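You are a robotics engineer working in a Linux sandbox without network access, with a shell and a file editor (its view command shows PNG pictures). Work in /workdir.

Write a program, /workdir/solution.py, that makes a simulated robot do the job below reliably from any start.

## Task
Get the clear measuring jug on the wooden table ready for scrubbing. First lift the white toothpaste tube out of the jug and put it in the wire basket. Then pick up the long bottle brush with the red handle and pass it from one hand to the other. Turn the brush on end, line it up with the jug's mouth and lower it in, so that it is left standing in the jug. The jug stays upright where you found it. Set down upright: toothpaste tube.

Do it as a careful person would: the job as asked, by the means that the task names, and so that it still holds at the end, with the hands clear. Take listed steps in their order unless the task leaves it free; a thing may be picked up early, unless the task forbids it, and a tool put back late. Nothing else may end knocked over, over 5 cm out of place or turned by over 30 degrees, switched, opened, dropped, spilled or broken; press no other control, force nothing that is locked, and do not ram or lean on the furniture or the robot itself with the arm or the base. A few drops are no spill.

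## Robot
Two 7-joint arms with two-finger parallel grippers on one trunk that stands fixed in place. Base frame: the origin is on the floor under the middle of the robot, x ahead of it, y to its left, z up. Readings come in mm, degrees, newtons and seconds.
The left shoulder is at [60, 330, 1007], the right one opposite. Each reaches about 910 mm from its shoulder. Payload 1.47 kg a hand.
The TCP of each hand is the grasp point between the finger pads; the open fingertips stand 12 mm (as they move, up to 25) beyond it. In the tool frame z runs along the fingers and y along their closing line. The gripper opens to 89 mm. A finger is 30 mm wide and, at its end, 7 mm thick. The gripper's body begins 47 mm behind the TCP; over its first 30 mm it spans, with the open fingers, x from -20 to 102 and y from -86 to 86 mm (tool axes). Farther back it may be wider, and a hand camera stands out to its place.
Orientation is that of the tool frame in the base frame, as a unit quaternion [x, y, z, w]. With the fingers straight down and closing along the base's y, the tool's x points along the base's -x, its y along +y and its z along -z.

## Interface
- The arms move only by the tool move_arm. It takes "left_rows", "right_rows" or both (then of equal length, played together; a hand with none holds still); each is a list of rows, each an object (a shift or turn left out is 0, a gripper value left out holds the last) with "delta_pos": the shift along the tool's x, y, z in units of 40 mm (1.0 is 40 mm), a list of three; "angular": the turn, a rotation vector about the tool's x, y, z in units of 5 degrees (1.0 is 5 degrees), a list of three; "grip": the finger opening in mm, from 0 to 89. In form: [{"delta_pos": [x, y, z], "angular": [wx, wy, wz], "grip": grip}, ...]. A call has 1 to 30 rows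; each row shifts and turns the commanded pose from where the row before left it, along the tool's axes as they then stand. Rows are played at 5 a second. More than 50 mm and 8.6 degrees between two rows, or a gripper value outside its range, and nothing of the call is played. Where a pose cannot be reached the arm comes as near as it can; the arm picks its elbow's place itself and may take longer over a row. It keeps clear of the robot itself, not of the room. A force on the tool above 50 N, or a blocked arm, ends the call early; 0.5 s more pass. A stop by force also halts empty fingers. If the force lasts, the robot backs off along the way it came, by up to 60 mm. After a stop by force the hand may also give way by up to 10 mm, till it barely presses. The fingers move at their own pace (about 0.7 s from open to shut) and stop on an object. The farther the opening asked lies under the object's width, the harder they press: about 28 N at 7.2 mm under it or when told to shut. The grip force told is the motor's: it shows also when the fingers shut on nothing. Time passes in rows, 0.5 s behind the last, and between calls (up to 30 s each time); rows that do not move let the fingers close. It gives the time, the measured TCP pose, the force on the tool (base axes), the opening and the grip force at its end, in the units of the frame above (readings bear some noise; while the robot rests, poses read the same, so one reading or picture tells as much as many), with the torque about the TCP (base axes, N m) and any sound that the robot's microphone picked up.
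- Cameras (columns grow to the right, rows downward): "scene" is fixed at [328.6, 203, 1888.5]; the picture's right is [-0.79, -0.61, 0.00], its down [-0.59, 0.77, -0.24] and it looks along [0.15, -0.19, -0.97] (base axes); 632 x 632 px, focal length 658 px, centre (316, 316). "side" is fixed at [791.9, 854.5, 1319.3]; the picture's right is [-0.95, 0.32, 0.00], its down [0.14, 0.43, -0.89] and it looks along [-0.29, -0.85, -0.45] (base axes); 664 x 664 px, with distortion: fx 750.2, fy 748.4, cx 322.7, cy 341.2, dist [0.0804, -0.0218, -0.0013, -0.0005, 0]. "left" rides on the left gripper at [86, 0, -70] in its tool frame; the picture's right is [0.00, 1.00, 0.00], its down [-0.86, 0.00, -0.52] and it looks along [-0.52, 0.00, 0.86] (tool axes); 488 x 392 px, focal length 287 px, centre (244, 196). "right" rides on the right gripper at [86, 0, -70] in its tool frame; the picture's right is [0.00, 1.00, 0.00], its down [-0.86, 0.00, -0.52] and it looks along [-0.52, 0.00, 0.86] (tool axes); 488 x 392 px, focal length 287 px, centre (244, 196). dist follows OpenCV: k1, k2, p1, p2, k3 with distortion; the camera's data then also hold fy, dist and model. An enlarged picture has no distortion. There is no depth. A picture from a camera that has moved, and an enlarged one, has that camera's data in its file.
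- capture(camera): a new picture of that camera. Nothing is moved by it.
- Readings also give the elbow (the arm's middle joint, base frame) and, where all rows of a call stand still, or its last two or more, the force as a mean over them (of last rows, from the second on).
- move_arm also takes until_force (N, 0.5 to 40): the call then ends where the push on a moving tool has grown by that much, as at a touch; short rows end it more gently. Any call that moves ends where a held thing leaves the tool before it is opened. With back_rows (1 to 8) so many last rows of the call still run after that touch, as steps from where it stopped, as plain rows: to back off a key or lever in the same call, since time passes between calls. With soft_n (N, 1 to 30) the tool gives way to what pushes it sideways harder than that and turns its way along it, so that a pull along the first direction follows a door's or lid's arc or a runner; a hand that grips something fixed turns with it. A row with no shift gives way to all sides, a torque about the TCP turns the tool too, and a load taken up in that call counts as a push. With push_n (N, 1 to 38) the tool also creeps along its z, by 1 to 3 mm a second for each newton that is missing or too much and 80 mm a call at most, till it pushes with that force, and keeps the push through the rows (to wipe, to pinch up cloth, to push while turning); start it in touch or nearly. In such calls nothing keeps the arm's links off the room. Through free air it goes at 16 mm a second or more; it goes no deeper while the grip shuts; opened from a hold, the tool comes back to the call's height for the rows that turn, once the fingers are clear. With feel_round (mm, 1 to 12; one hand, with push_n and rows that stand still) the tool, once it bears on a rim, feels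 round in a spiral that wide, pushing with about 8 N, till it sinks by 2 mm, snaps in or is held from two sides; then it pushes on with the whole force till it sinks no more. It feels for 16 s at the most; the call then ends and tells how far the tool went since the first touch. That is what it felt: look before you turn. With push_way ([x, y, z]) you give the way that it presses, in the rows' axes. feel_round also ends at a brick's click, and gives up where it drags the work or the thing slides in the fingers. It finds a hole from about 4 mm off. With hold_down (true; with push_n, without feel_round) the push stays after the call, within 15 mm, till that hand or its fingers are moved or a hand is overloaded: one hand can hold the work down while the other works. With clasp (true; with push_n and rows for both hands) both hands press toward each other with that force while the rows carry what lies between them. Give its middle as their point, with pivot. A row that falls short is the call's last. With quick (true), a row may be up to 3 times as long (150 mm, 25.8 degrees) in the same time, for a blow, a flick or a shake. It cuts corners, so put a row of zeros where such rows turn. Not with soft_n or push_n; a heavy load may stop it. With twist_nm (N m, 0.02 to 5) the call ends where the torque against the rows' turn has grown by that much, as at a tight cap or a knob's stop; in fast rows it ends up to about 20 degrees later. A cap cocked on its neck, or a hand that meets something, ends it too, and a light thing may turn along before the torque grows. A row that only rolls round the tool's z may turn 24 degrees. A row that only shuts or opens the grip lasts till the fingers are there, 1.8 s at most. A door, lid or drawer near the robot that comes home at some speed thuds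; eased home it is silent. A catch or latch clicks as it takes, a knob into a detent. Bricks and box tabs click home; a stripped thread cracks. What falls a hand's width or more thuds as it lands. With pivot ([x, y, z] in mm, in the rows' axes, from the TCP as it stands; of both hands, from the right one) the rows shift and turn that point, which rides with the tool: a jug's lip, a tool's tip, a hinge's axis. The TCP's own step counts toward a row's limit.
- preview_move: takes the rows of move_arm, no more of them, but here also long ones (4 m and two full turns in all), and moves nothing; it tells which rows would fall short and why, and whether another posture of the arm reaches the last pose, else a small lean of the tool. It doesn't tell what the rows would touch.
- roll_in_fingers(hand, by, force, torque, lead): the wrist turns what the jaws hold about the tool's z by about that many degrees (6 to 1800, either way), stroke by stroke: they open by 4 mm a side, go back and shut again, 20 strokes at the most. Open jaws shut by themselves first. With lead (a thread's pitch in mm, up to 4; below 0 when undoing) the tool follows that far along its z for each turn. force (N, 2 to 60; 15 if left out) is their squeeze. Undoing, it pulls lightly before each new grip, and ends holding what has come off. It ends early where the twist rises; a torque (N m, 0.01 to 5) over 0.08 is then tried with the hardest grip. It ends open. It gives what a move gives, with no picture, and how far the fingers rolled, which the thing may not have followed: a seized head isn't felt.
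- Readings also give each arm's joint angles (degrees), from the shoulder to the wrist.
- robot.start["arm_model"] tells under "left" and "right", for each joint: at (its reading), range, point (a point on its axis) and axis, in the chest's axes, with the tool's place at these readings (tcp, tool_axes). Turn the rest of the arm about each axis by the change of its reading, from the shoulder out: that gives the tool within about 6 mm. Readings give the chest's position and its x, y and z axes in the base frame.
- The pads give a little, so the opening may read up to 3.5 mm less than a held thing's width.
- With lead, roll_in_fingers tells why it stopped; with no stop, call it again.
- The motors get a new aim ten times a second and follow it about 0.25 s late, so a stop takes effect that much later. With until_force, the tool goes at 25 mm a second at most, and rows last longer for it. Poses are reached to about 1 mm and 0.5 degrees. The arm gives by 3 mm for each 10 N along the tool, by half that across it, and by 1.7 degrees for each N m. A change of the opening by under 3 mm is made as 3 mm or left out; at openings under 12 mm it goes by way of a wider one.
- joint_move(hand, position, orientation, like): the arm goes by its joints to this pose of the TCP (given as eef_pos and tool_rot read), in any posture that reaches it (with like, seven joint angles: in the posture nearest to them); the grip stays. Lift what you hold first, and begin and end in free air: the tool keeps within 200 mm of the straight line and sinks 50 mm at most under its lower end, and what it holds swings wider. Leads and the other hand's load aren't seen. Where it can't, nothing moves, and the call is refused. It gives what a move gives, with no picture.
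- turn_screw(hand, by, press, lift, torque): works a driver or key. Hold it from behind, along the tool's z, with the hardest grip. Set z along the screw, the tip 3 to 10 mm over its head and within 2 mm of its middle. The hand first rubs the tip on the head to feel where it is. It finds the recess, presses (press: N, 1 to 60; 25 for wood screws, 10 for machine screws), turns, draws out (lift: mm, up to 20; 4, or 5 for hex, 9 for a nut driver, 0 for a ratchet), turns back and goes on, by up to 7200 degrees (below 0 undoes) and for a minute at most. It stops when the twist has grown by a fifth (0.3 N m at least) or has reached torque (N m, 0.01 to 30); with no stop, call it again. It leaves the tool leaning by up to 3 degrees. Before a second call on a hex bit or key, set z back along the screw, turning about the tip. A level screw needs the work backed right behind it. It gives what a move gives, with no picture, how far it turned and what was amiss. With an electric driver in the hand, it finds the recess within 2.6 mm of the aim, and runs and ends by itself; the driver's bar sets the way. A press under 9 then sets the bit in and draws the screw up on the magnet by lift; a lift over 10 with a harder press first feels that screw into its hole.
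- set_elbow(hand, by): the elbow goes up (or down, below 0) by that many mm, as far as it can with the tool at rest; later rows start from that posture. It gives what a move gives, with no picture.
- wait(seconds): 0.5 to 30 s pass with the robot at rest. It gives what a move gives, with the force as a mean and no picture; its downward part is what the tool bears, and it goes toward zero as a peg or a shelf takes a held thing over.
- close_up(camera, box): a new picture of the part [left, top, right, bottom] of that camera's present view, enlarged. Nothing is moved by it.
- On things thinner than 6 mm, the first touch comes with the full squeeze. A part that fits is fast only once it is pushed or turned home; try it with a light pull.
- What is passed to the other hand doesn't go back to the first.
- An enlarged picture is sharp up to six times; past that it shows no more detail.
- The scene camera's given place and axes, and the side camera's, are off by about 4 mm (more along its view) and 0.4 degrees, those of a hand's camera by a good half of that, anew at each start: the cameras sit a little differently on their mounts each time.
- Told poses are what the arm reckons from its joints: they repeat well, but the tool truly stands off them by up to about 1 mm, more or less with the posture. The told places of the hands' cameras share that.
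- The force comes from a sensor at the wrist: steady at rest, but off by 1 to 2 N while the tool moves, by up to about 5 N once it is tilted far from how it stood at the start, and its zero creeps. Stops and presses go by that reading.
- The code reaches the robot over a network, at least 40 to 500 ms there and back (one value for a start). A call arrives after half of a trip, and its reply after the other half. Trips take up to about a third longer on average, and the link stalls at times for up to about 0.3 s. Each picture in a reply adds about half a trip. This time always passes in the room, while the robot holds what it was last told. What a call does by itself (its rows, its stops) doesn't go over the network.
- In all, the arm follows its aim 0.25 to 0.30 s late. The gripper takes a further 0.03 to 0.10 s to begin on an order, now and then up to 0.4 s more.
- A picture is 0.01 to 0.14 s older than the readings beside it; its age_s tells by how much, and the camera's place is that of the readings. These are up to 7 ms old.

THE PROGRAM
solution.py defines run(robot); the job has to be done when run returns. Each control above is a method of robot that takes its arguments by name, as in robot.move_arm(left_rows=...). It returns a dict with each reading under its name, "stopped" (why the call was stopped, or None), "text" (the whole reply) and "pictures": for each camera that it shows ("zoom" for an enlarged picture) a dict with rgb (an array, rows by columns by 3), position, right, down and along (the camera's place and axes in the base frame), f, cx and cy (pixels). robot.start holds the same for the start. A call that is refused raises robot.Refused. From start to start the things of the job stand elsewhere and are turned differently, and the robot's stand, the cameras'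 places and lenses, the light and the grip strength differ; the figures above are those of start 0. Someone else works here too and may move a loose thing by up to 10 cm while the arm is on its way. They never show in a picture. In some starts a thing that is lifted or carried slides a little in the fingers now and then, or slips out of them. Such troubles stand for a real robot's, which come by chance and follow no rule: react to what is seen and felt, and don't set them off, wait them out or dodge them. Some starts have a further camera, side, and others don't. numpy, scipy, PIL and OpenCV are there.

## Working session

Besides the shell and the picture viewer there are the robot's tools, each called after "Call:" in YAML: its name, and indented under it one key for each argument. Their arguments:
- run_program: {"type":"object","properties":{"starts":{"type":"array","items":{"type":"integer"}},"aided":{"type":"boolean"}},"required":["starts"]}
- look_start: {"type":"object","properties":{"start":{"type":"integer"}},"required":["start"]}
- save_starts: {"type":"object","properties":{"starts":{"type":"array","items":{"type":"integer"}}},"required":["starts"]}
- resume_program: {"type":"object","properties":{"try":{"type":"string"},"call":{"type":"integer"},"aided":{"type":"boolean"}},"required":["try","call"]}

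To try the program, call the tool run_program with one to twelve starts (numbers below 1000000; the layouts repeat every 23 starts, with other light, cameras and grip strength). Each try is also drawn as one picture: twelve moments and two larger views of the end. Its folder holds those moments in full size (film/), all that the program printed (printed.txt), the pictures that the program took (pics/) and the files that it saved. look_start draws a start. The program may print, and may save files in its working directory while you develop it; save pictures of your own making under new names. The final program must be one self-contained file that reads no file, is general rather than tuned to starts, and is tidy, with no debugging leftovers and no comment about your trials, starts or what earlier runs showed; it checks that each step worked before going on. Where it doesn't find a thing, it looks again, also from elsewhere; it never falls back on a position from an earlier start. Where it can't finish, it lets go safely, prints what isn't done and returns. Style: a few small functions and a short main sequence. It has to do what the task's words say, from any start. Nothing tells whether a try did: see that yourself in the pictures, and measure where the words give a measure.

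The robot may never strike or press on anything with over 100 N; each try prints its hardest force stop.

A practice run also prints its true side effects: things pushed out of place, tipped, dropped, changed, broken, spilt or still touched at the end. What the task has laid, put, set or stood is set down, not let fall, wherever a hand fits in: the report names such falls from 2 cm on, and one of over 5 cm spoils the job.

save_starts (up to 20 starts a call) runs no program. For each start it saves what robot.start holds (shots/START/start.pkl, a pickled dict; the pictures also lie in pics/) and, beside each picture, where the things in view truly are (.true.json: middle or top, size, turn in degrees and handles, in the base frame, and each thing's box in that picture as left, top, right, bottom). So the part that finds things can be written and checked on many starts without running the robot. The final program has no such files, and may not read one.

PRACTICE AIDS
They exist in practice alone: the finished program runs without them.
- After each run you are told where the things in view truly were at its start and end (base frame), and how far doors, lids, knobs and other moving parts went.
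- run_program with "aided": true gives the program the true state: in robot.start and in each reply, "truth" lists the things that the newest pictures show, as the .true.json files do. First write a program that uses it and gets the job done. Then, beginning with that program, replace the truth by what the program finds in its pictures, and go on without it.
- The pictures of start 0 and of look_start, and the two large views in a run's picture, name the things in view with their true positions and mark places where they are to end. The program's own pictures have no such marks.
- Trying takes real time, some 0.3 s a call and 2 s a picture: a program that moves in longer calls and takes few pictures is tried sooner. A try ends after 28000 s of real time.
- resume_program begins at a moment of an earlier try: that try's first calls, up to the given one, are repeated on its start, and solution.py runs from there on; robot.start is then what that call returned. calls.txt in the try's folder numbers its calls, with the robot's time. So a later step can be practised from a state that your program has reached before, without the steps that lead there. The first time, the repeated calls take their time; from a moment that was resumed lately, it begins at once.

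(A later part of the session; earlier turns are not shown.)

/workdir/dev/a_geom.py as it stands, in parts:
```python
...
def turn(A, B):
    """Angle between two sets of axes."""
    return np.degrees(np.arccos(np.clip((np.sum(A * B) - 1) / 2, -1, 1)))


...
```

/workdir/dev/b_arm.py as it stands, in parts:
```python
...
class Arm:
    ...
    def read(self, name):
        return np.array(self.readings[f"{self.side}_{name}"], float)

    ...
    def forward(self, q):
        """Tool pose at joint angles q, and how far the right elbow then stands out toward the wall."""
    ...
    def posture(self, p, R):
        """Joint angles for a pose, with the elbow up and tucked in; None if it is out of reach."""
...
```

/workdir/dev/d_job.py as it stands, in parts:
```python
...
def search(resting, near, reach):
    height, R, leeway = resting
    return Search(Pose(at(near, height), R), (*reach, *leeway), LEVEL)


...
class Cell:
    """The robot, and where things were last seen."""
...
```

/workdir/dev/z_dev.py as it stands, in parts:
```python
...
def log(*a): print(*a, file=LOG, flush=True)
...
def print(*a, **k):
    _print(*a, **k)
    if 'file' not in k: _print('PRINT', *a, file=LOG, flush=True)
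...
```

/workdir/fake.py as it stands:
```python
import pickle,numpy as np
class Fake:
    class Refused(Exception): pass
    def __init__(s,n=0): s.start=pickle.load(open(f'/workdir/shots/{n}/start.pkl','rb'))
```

```bash
cd /workdir && cat > t18.py <<'EOF'
from t13 import *
import glob,re
a=Cell(Fake(0)).right
def stats(q0,q1):
    P=[a.forward(q0+s*(q1-q0))[0] for s in np.linspace(0,1,21)];A,B=P[0],P[-1]
    rv=Rotation.from_matrix(A.R.T@B.R).as_rotvec()
    dev=max(np.linalg.norm(p.p-(A.p+s*(B.p-A.p))) for s,p in zip(np.linspace(0,1,21),P))
    sink=min(A.p[2],B.p[2])-min(p.p[2] for p in P)
    ang=max(turn(p.R,A.R@Rotation.from_rotvec(s*rv).as_matrix()) for s,p in zip(np.linspace(0,1,21),P))
    tl=max(np.degrees(np.arccos(np.clip(p.R[2]@A.R[2],-1,1))) for p in P)
    return 'dev %3.0f sink %3.0f ang %3.0f tilt %3.0f endtilt %3.0f'%(dev,sink,ang,tl,np.degrees(np.arccos(np.clip(B.R[2]@A.R[2],-1,1))))
ok=[]
for f in sorted(glob.glob('runs/02[0-5]*/log.txt')):
    L=open(f).read().split('\n');prev=None
    for i,l in enumerate(L):
        m=re.match(r'(join|move|wait) R .*op ([\d.]+) ([\d.]+) q \[([^\]]*)\]',l)
        if not m: continue
        q=np.array([int(v) for v in m.group(4).split()],float)
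        if m.group(1)=='join' and float(m.group(3))>10:
            if L[i-1].startswith('REFUSED'):
                q1=np.array([int(v) for v in re.search(r'q \[([^\]]*)\]',L[i+1]).group(1).split()],float)
                a.readings['right_joint angles']=q;T=a.posture(*a.forward(q1)[0])
                if T is not None: print('NO',f[5:16],q,T,stats(q,T))
            else: ok.append((stats(prev,q),f[5:16],prev,q))
        prev=q
for k,(lo,hi) in enumerate(((4,7),(13,16),(21,24),(30,33))):
    for o in sorted(ok,key=lambda o:-int(o[0][lo:hi]))[:4]: print('OK',*o)
EOF
python3 t18.py | sed -E 's/\. +/ /g; s/\[ +/[/g; s/ +/ /g'
```

```text
NO 021_start12 [37 37 1 66 -51 41 67.] [-7 -17 2 158 -2 -33 2.] dev 63 sink 1 ang 17 tilt 17 endtilt 17
NO 021_start6/ [39 42 1 57 -50 46 66.] [-8 -14 1 144 -9 -12 9.] dev 63 sink 0 ang 11 tilt 7 endtilt 7
NO 021_start9/ [34 47 2 50 -47 44 60.] [1 -14 -2 143 -9 -11 7.] dev 54 sink 0 ang 10 tilt 6 endtilt 6
NO 023_start6/ [60 47 -39 60 -12 37 51.] [-6 -14 0 145 -3 -13 2.] dev 121 sink 9 ang 12 tilt 9 endtilt 8
NO 025_start16 [41 22 -4 81 -25 83 -76.] [36 4 -0 145 0 -37 0.] dev 94 sink 47 ang 10 tilt 94 endtilt 94
NO 025_start20 [23 21 5 81 18 72 108.] [31 12 -1 138 -1 -46 1.] dev 87 sink 42 ang 13 tilt 96 endtilt 96
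NO 025_start20 [-54 -21 78 120 33 41 161.] [15 -1 13 123 38 30 -164.] dev 53 sink 0 ang 179 tilt 65 endtilt 38
NO 025_start20 [29 4 9 112 -22 44 -121.] [25 10 5 138 -3 -37 1.] dev 47 sink 20 ang 10 tilt 95 endtilt 95
NO 025_start20 [32 15 -16 89 -136 -31 130.] [3 -19 -1 143 2 2 -2.] dev 126 sink 0 ang 18 tilt 19 endtilt 1
NO 025_start20 [30 15 -14 88 -135 -31 129.] [5 -19 1 142 2 2 -2.] dev 124 sink 0 ang 18 tilt 18 endtilt 0
NO 025_start22 [30 36 6 60 14 77 111.] [38 17 -3 131 -2 -44 2.] dev 88 sink 38 ang 14 tilt 94 endtilt 94
OK dev 154 sink 0 ang 22 tilt 18 endtilt 7 021_start12 [49 -22 -54 140 -146 11 130.] [40 37 -3 66 -49 40 66.]
OK dev 119 sink 0 ang 10 tilt 9 endtilt 4 025_start19 [51 54 -29 44 -12 40 45.] [9 -23 -1 151 0 -7 0.]
OK dev 118 sink 5 ang 12 tilt 11 endtilt 1 023_start12 [64 43 -43 70 -8 29 44.] [-1 -22 -3 148 -6 -2 5.]
OK dev 117 sink 0 ang 10 tilt 10 endtilt 2 023_start4/ [50 55 -33 44 -9 40 45.] [4 -14 0 136 2 5 -2.]
OK dev 115 sink 111 ang 11 tilt 15 endtilt 8 023_start6/ [143 13 -162 136 -68 -16 63.] [-1 -16 -5 139 -6 3 4.]
OK dev 102 sink 39 ang 10 tilt 10 endtilt 1 023_start11 [72 36 -54 87 -1 21 37.] [-7 -12 -6 136 -6 2 5.]
OK dev 59 sink 26 ang 7 tilt 4 endtilt 4 024_start16 [71 39 -53 82 -2 24 40.] [28 2 -14 115 -74 19 85.]
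OK dev 62 sink 26 ang 7 tilt 8 endtilt 5 025_start16 [71 39 -53 82 -2 24 41.] [28 -2 -15 119 -48 18 61.]
OK dev 154 sink 0 ang 22 tilt 18 endtilt 7 021_start12 [49 -22 -54 140 -146 11 130.] [40 37 -3 66 -49 40 66.]
OK dev 73 sink 0 ang 18 tilt 12 endtilt 1 020_start0/ [41 48 0 48 -48 48 63.] [-1 -36 13 155 32 5 -24.]
OK dev 46 sink 0 ang 16 tilt 12 endtilt 2 020_start2/ [40 44 1 54 -50 47 66.] [0 -20 15 142 24 4 -19.]
OK dev 85 sink 18 ang 15 tilt 15 endtilt 2 023_start10 [66 42 -46 72 -8 30 46.] [9 -21 5 144 9 4 -7.]
OK dev 0 sink 0 ang 0 tilt 90 endtilt 90 020_start0/ [23 15 6 109 2 -34 87.] [31 16 -4 109 -1 -34 2.]
OK dev 0 sink 0 ang 0 tilt 90 endtilt 90 020_start13 [24 16 5 109 2 -34 87.] [30 15 -4 109 -2 -34 3.]
OK dev 0 sink 0 ang 0 tilt 90 endtilt 90 020_start2/ [23 16 6 109 2 -34 87.] [31 15 -3 109 -1 -34 2.]
OK dev 1 sink 0 ang 0 tilt 90 endtilt 90 021_start11 [23 16 6 109 2 -34 87.] [32 16 -5 109 -2 -34 3.]
```

```bash
cd /workdir && ls && cat build.sh && wc -l dev/*.py
```

```text
build.sh
dev
ed.py
ev.sh
fake.py
kin.py
lg.sh
log.txt
lt.sh
mont.py
old
pics
runs
rv.py
shots
sm.sh
solution.py
start0
t1.py
t10.py
t11.py
t12.py
t13.py
t14.py
t15.py
t16.py
t17.py
t18.py
t2.py
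t3.py
t4.py
t5.py
t6.py
t7.py
t8.py
t9.py
tab.py
tv.py
util.py
v
#!/bin/bash
# build.sh [dev|final] [extra dev file]
cd /workdir
cat dev/a_geom.py dev/b_arm.py dev/c_see.py dev/d_job.py > solution.py
[ "$1" != final ] && cat dev/z_dev.py >> solution.py
[ -n "$2" ] && cat "$2" >> solution.py
python3 -c "import solution" 
   82 dev/a_geom.py
   24 dev/arm.py
  150 dev/b_arm.py
   57 dev/base.py
  186 dev/c_see.py
  132 dev/core.py
  444 dev/d_job.py
   42 dev/e1.py
   29 dev/e2.py
  121 dev/e3.py
   28 dev/e4.py
   27 dev/e5.py
   21 dev/e6.py
  122 dev/e7.py
   28 dev/e8.py
   22 dev/tools.py
   12 dev/x1.py
   22 dev/x2.py
   16 dev/x3.py
   77 dev/z_dev.py
 1642 total
```

```bash
cd /workdir && cat dev/a_geom.py dev/b_arm.py
```

```text
"""Stand the toothpaste tube in the basket, then pass the brush over and stand it in the jug.

Lengths are in mm and angles in degrees, in the robot's base frame unless a name or note says otherwise.
"""
from collections import namedtuple
from contextlib import suppress
from itertools import product

import cv2
import numpy as np
from scipy.optimize import least_squares
from scipy.spatial.distance import cdist
from scipy.spatial.transform import Rotation

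UP, LEVEL = np.array([0.0, 0.0, 1.0]), np.eye(3)
TABLE = 750.0
FLOOR, RIM = TABLE + 4, TABLE + 150  # of the jug and the basket

Pose = namedtuple("Pose", "p R")


class Trouble(Exception):
    """A step did not work."""


# ---------------------------------------------------------------- geometry

def unit(v):
    return v / np.linalg.norm(v, axis=-1, keepdims=True)


def heading(yaw):
    return np.array([np.cos(np.radians(yaw)), np.sin(np.radians(yaw)), 0.0])


def at(p, z):
    return np.array([p[0], p[1], z], float)


def gap(a, b):
    """Distance seen from above."""
    return np.hypot(*(a - b)[:2])


def frame(z, x):
    """Axes with z as given and x as near to the given x as it can be."""
    z = unit(z)
    x = unit(x - (x @ z) * z)
    return np.column_stack([x, np.cross(z, x), z])


def aim(yaw, pitch):
    """Tool axes pointing along yaw and pitch degrees below level; the camera is on top up to a pitch of 90."""
    ahead, c, s = heading(yaw), np.cos(np.radians(pitch)), np.sin(np.radians(pitch))
    return frame(c * ahead - s * UP, s * ahead + c * UP)


def turn(A, B):
    """Angle between two sets of axes."""
    return np.degrees(np.arccos(np.clip((np.sum(A * B) - 1) / 2, -1, 1)))


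def tilt(pose):
    return np.degrees(np.arccos(np.clip(pose.R[2, 2], -1, 1)))


def along(pose, distance):
    """The point that far along a pose's z axis."""
    return pose.p + distance * pose.R[:, 2]


def backed(pose, distance):
    return Pose(along(pose, -distance), pose.R)


def relative(base, pose):
    return Pose(base.R.T @ (pose.p - base.p), base.R.T @ pose.R)


def absolute(base, pose):
    return Pose(base.p + base.R @ pose.p, base.R @ pose.R)


# ---------------------------------------------------------------- arms

# held: the thing's pose in the tool frame; least: the opening under which it is gone;
# origin: the tool poses above and at the place it was lifted from, if it was lifted.
Load = namedtuple("Load", "shape held least origin")

PARKED = {"left": Pose(np.array([430.0, 470.0, 1200.0]), aim(-20, 50)),
          "right": Pose(np.array([560.0, -200.0, 1150.0]), aim(15, 45))}


class Arm:
    def __init__(self, robot, side, readings, yielding=None):
        """yielding: the arm on this one's left, which makes way for it when empty."""
        self.robot, self.side, self.readings, self.yielding, self.load = robot, side, readings, yielding, None
        model, chest = robot.start["arm_model"][side], np.array(robot.start["chest position"])
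        self.home, self.limits = np.array(model["at"]), np.array(model["range"])
        self.points, self.axes = np.array(model["point"]) + chest, unit(np.array(model["axis"]))
        self.tool = Pose(np.array(model["tcp"]) + chest, frame(*np.array(model["tool_axes"])[[2, 0]]))
        self.shoulder = self.points[0]

    def read(self, name):
        return np.array(self.readings[f"{self.side}_{name}"], float)

    def pose(self):
        return Pose(self.read("eef_pos"), Rotation.from_quat(self.read("tool_rot")).as_matrix())

    def bearing(self, p):
        return np.degrees(np.arctan2(p[1] - self.shoulder[1], p[0] - self.shoulder[0]))

    def forward(self, q):
        """Tool pose at joint angles q, and how far the right elbow then stands out toward the wall."""
        R, t, joints = np.eye(3), np.zeros(3), []
        steps = Rotation.from_rotvec(self.axes * np.radians(q - self.home)[:, None]).as_matrix()
        for point, axis, step in zip(self.points, self.axes, steps):
            joints.append((R @ point + t, R @ axis))
            R, t = R @ step, R @ (point - step @ point) + t
        elbow, hinge = joints[3]
        out = (self.shoulder - elbow)[1] + 90 * abs(hinge[1]) + 50 if self.side == "right" else 0.0
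        return Pose(R @ self.tool.p + t, R @ self.tool.R), out

    def posture(self, p, R):
        """Joint angles for a pose, with the elbow up and tucked in; None if it is out of reach."""
        near = self.read("joint angles")
        low, high = self.limits[:, 0] + 8, self.limits[:, 1] - 8
        low[3:6], high[4] = (35, -115, -75), 115

        def misfit(q):
            tool, out = self.forward(q)
            spin = Rotation.from_matrix(tool.R @ R.T).as_rotvec()
            return np.r_[tool.p - p, 250 * spin, 0.1 * max(0, out - 140), 0.03 * q[2], 0.03 * q[4], 0.01 * (q - near)]

        swing = -np.sign(self.shoulder[1]) * self.bearing(p - 200 * R[:, 2])
        seeds = [near] + [[swing, 0, 0, 100, 0, 50, roll] for roll in (-120, 0, 120)]
        best = min((least_squares(misfit, np.clip(seed, low, high), bounds=(low, high), max_nfev=40, ftol=1e-4)
                    for seed in seeds), key=lambda result: result.cost)
        return best.x if np.linalg.norm(best.fun[:6]) < 2 and self.forward(best.x)[1] < 165 else None

    def call(self, control, **args):
        self.readings.update(getattr(self.robot, control)(**args))
        if self.load and not self.holds():
            raise Trouble(f"the {self.load.shape.name} slipped out of the {self.side} hand")
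        if "blocked" in (self.readings["stopped"] or ""):
            raise Trouble(self.readings["stopped"])
        return self.readings["stopped"]

    def swing(self, p, R):
        """Move through free air, by the joints if the arm finds a way and else in a line."""
        if np.linalg.norm(self.pose().p - p) < 5 and turn(self.pose().R, R) < 2:
            return
        q = self.posture(p, R)
        if q is None:
            raise Trouble(f"the {self.side} hand cannot reach {np.round(p)}")
        other = self.yielding
        if other and not other.load and other.pose().p[1] < max(p[1], p[1] - 200 * R[1, 2]) + 190:
            other.park()
        try:
            stopped = self.call("joint_move", hand=self.side, position=p.tolist(), like=q.tolist(),
                                orientation=Rotation.from_matrix(R).as_quat().tolist())
        except self.robot.Refused:
            return self.go(p, R)
        if stopped:
            raise Trouble(stopped)

    def park(self):
        self.swing(*PARKED[self.side])

    def line(self, p, R=None, step=25.0, **guards):
        """Move in a line, step mm to a row; tells why it was stopped, if it was."""
        start = self.pose()
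        spin = np.zeros(3) if R is None else Rotation.from_matrix(start.R.T @ R).as_rotvec()
        n = int(max(np.linalg.norm(p - start.p) / step, np.degrees(np.linalg.norm(spin)) / 6)) + 1
        shift = start.R.T @ (p - start.p) / n
        rows = [{"delta_pos": (Rotation.from_rotvec(-spin * i / n).apply(shift) / 40).tolist(),
                 "angular": (np.degrees(spin) / n / 5).tolist()} for i in range(n)]
        for i in range(0, n, 30):
            stopped = self.call("move_arm", **{f"{self.side}_rows": rows[i:i + 30]}, **guards)
            if stopped:
                return stopped

    def go(self, p, R=None, step=25.0, **guards):
        """A line that has to arrive."""
        stopped = self.line(p, R, step, **guards)
        if np.linalg.norm(self.pose().p - p) > (6 if stopped else 12):
            raise Trouble(stopped or f"the {self.side} hand fell short of {np.round(p)}")

    def grip(self, width):
        if abs(self.read("opening") - width) > 3:
            self.call("move_arm", **{f"{self.side}_rows": [{"grip": float(width)}]})

    def take(self, shape, pose, width, origin=None):
        """Close toward width on a thing, which the flat pads draw into the plane between them."""
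        least, opened = width + 2, self.read("opening")
        self.grip(width)
        if not least < self.read("opening") < opened - 6:
            raise Trouble(f"the {self.side} hand did not get hold of the {shape.name}")
        held, flat = relative(self.pose(), pose), np.array([1, 0, 1])
        self.load = Load(shape, Pose(held.p * flat, frame(held.R[:, 2] * flat, held.R[:, 0])), least, origin)

    def holds(self):
        return self.load is not None and self.read("opening") > self.load.least

    def carried(self):
        return absolute(self.pose(), self.load.held)

    def holding(self, axis, ahead, station, place):
        """Tool pose that points toward ahead and has the load along axis, with its point at station in place."""
        held = self.load.held
        R = frame(axis, ahead) @ frame(held.R[:, 2], UP).T
        return Pose(place - R @ along(held, station), R)

    def weight(self):
        self.call("wait", seconds=0.5)
        return -self.read("ft_force")[2]

    def set_down(self, lowest):
        """Lower the load till something bears it; tells whether that happened above the height lowest."""
        hanging = self.weight()
        for _ in range(4):
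            touched = self.line(at(self.pose().p, lowest), step=4, until_force=2)
            if not touched or self.weight() < hanging - 0.5:
                break
        return bool(touched)

    def withdraw(self):
        """Open the fingers and take them away: straight up from among the things on the table, else backward."""
        self.load, tool, opening = None, self.pose(), self.read("opening")
        self.grip(np.clip(72, opening, opening + 45))
        self.line(at(tool.p, RIM + 100) if tool.p[2] < RIM + 80 else along(tool, -70), step=15)
```

```bash
cd /workdir && cat dev/c_see.py
```

```text
# ---------------------------------------------------------------- vision
# A thing is modelled as groups of marks. A mark is a point on the thing that should show more of one colour
# measure than one or two points beside it. A point is (x, y, z) in the thing's own axes, z being up when it
# stands, plus two steps at right angles to z: one across the line of sight and one toward the camera.

Marks = namedtuple("Marks", "measure contrast weight inner outers")
Shape = namedtuple("Shape", "name middle radius needed marks")
Search = namedtuple("Search", "guess span axes")  # span: three shifts along and three turns about axes

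SIDES = np.array([[-1], [1]])
CAMERA_PLAY = 4
RANDOM = np.random.default_rng(0)


def points(x=0, y=0, z=0, across=0, near=0):
    return np.stack(np.broadcast_arrays(x, y, z, across, near, 1.0), -1).reshape(-1, 6).astype(np.float32)


def marks(measure, contrast, weight, place, inner, *outers):
    return Marks(measure, contrast, weight, place(inner), [place(d) for d in outers])


def tube_section(z):
    """Half the tube's thickness and half its width at a height."""
    return np.interp(z, (60, 100, 140, 160), (18, 11, 2, 0.5)), np.interp(z, (55, 120, 160), (18, 25, 27.5))


def tube_shape():
    """Origin under the cap, the blue crimp along y."""
    height, crimp = np.linspace(15, 150, 9), np.linspace(-22, 22, 5)
    thick, wide = tube_section(height)
    edge = lambda d: points(y=SIDES * (wide - thick), z=height, across=SIDES * (thick + d))
    body = lambda d: edge(d) if d else points(y=SIDES * (wide - thick) / 3, z=height, across=SIDES * thick / 3)
    top = lambda d: points(y=crimp, z=162.5 + d)
    ring = lambda z: points(z=z, across=np.linspace(-8, 8, 3), near=17)
    return Shape("toothpaste tube", 90, 110, 0.55, [
        marks("pale", 0.4, 1.5, edge, -2, 2), marks("pale", 0.4, 2.5, body, 0, 8),
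        marks("pale", 0.4, 0.7, top, -12, 12), marks("blue", 0.3, 1.5, top, 0, -9, 9),
        marks("pale", 0.4, 0.7, ring, 4, -5), marks("blue", 0.1, 0.7, ring, 36, 18, 56)])


def jug_shape():
    """Origin in the middle of the foot."""
    turn, height = np.radians(np.arange(0, 360, 12)), np.linspace(20, 130, 6)
    rim = lambda d: points((58.5 + d) * np.cos(turn), (58.5 + d) * np.sin(turn), 144)
    wall = lambda d: points(z=height, across=SIDES * (50 + height / 16 + d))
    return Shape("jug", 90, 110, 0.4, [
        marks("pale", 0.1, 1.5, rim, 0, -4, 4), marks("blue", 0.2, 1, rim, -5, 5),
        marks("blue", 0.2, 0.5, wall, -2, 2), marks("blue", 0.2, 1, wall, -9, 9)])


def basket_shape():
    """Origin in the middle of the foot, the long side along x."""
    long, short = 28.2 * np.arange(-4, 5), 28.2 * np.arange(-2.5, 3)

    def walls(heights, out=0, aside=0):
        z = np.reshape(heights, (-1, 1, 1))
        end, side = np.interp(z, (3, 38, 147), (136.5, 140.5, 147)), np.interp(z, (3, 111, 147), (96, 105, 106))
        return np.vstack([points(long + aside, SIDES * (side + out), z), points(SIDES * (end + out), short + aside, z)])

    rim = lambda d: walls(147, d, 7)
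    hoops = lambda d: walls((3, 38, 75, 111), d, 7)
    ribs = lambda d: walls((20, 92, 130), 0, d)
    floor = lambda d: np.vstack([points(long + d, 57 * SIDES, 3), points(70 * SIDES, short + d, 3)])
    return Shape("basket", 90, 230, 0.25, [
        marks("wire", 0.07, 1.5, rim, 0, -8, 8), marks("wire", 0.07, 1.5, hoops, 0, -6, 6),
        marks("wire", 0.07, 1, ribs, 0, -7, 7), marks("wire", 0.07, 1, floor, 0, -7, 7),
        marks("mesh", 0.03, 1, rim, -22, 22)])


def brush_shape():
    """Origin in the middle of the handle, the bristles below it."""
    grip, ends = np.linspace(-50, 45, 7), np.array([-1, 1])
    handle = lambda d: points(z=grip, across=SIDES * (np.interp(grip, (-56, -30, 0), (7, 10, 11)) + d))
    end = lambda d: points(z=ends * (55.5 + d), across=3 * SIDES)
    stem = lambda d: points(z=np.linspace(-140, -65, 6), across=d)
    head = lambda d: points(z=np.linspace(-260, -160, 8), across=SIDES * (26 + d))
    return Shape("brush", -100, 190, 0.5, [
        marks("red", 0.3, 1, handle, -2, 2), marks("red", 0.3, 2, handle, -7, 8),
        marks("red", 0.3, 0.5, end, -3, 3), marks("red", 0.3, 0.5, end, -14, 14),
        marks("line", 0.2, 1, stem, 0, -7, 7), marks("busy", 0.1, 2, head, -12, 12)])


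TUBE, JUG, BASKET, BRUSH = tube_shape(), jug_shape(), basket_shape(), brush_shape()


def gripped(shape, station):
    """The shape without the marks that fingers hide at that height."""
    groups = [(group, np.abs(group.inner[:, 2] - station) > 28) for group in shape.marks]
    return shape._replace(marks=[group._replace(inner=group.inner[free], outers=[o[free] for o in group.outers])
                                 for group, free in groups if free.any()])


def measures(picture, pixel):
    """Log-colour images, whose differences depend on neither exposure nor colour cast. pixel: px per mm."""
    blur = lambda image, mm: cv2.GaussianBlur(image, (0, 0), max(0.6, mm * pixel))
    r, g, b = cv2.split(np.log(blur(picture["rgb"].astype(np.float32), 0.5) + 10))
    size = 2 * int(5 * pixel) + 3
    wire = cv2.morphologyEx(2 * b - r, cv2.MORPH_TOPHAT, np.ones((size, size), np.uint8))
    detail = np.abs(g - np.log(cv2.medianBlur(picture["rgb"], size)[..., 1] + np.float32(10)))
    return {"pale": b, "blue": b - r, "red": r - g + 0.4 * (b - g),
            "line": blur(detail, 1), "busy": blur(np.minimum(detail, 0.4), 4),
            "wire": blur(wire, 1.5), "mesh": blur(np.minimum(wire, 0.5), 9)}


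def lens(picture):
    """Matrix that takes an offset from the camera to pixel coordinates."""
    K = np.array([[picture["f"], 0, picture["cx"] - 0.5], [0, picture["f"], picture["cy"] - 0.5], [0, 0, 1]])
    return K @ np.array([picture["right"], picture["down"], picture["along"]])


def agreement(shape, picture, images, p, R):
    """How well the picture bears out each of many poses: about 0 for chance, 1 at best."""
    (x, y, z), sight = R.transpose(2, 0, 1), p - picture["position"]
    across = unit(np.cross(z, sight))
    y = np.where(np.sum(y * across, 1, keepdims=True) < 0, -y, y)
    view = (lens(picture) @ np.dstack([x, y, z, across, np.cross(z, across), sight])).astype(np.float32)

    def sample(measure, places):
        u, v, depth = (view[:, i] @ places.T for i in range(3))
        depth = np.maximum(depth, 1)
        return cv2.remap(images[measure], u / depth, v / depth, cv2.INTER_LINEAR, borderValue=np.nan)

    total = 0
    for group in shape.marks:
        excess = sample(group.measure, group.inner) - np.max([sample(group.measure, o) for o in group.outers], 0)
        evidence = np.nan_to_num(np.tanh(excess / group.contrast))
        total += group.weight * np.maximum(evidence, -0.25 if len(group.outers) == 2 else -1).mean(1)
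    return total / sum(group.weight for group in shape.marks)


def fit(shape, pictures, search):
    """The pose within the search that agrees best with the pictures, and that agreement."""
    guess, span, axes = search.guess, np.array(search.span, float), search.axes
    ranges = [max(np.linalg.norm(along(guess, shape.middle) - picture["position"]), 80) for picture in pictures]
    views = [(picture, measures(picture, picture["f"] / far)) for picture, far in zip(pictures, ranges)]
    count = int(np.clip(np.prod(1 + span / (3, 3, 3, 8, 8, 8)), 3000, 400000))
    span = np.r_[span, np.full(3, CAMERA_PLAY * (len(pictures) - 1))]  # two cameras are never quite agreed

    def poses(trials, share=0):
        turns = Rotation.from_euler("xyz", trials[:, 3:6], degrees=True).as_matrix()
        return guess.p + trials[:, :3] @ axes.T + share * trials[:, 6:], axes @ turns @ (axes.T @ guess.R)

    def rate(trials):
        return np.concatenate([
            np.mean([agreement(shape, *view, *poses(part, share)) for view, share in zip(views, (1, -1))], 0)
            for part in np.array_split(trials, len(trials) // 5000 + 1)])

    trials = RANDOM.uniform(-span, span, (count, 9))
    scores = rate(trials)
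    for keep, spread in zip((150, 90, 50, 25, 12, 6, 3, 2, 1), (12, 9, 6, 4, 3, 2, 1.5, 1, 0.5)):
        parents = trials[np.argsort(-scores)[:keep]]
        steps = RANDOM.normal(size=(keep, 6000 // (keep + 8), 9)) * np.minimum(spread, span / 2)
        steps *= RANDOM.uniform(0.1, 1, steps.shape)
        steps[:, 0] = 0
        children = np.clip(parents[:, None] + steps, -span, span)
        rated = rate(children.reshape(-1, 9)).reshape(keep, -1)
        trials, scores = children[np.arange(keep), rated.argmax(1)], rated.max(1)
    p, R = poses(trials)
    return Pose(p[0], R[0]), scores[0]


def enlarged(robot, camera, picture, centre, radius):
    """A close-up of a ball round centre, or the picture as it is where that would gain little."""
    u, v, depth = lens(picture) @ (centre - picture["position"])
    height, width = picture["rgb"].shape[:2]
    half = max(radius * picture["f"] / max(depth, 1), 50)
    if depth < 1 or not (0 < u / depth < width and 0 < v / depth < height) or 2.4 * half > height:
        return picture
    left, top = np.clip(u / depth - half, 0, width - 2 * half), np.clip(v / depth - half, 0, height - 2 * half)
    box = [int(edge) for edge in (left, top, left + 2 * half, top + 2 * half)]
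    return robot.close_up(camera=camera, box=box)["pictures"]["zoom"]


def spot(robot, shape, cameras, searches):
    """The pose of a thing in new pictures, or None where it is not clearly seen. The likeliest search is first."""
    pictures = [robot.capture(camera=camera)["pictures"][camera] for camera in cameras]
    best, leeway = -1, [shape.radius / 6] * 2 + [10] * 4
    for search in searches:
        pose, score = fit(shape, pictures, search) if best < 0.85 else (None, best)
        if score > best + 0.05:
            best, closer = score, Search(pose, np.minimum(search.span, leeway), search.axes)
    middle = along(closer.guess, shape.middle)
    pose, score = fit(shape, [enlarged(robot, *view, middle, shape.radius) for view in zip(cameras, pictures)], closer)
    return pose if score >= shape.needed else None
```

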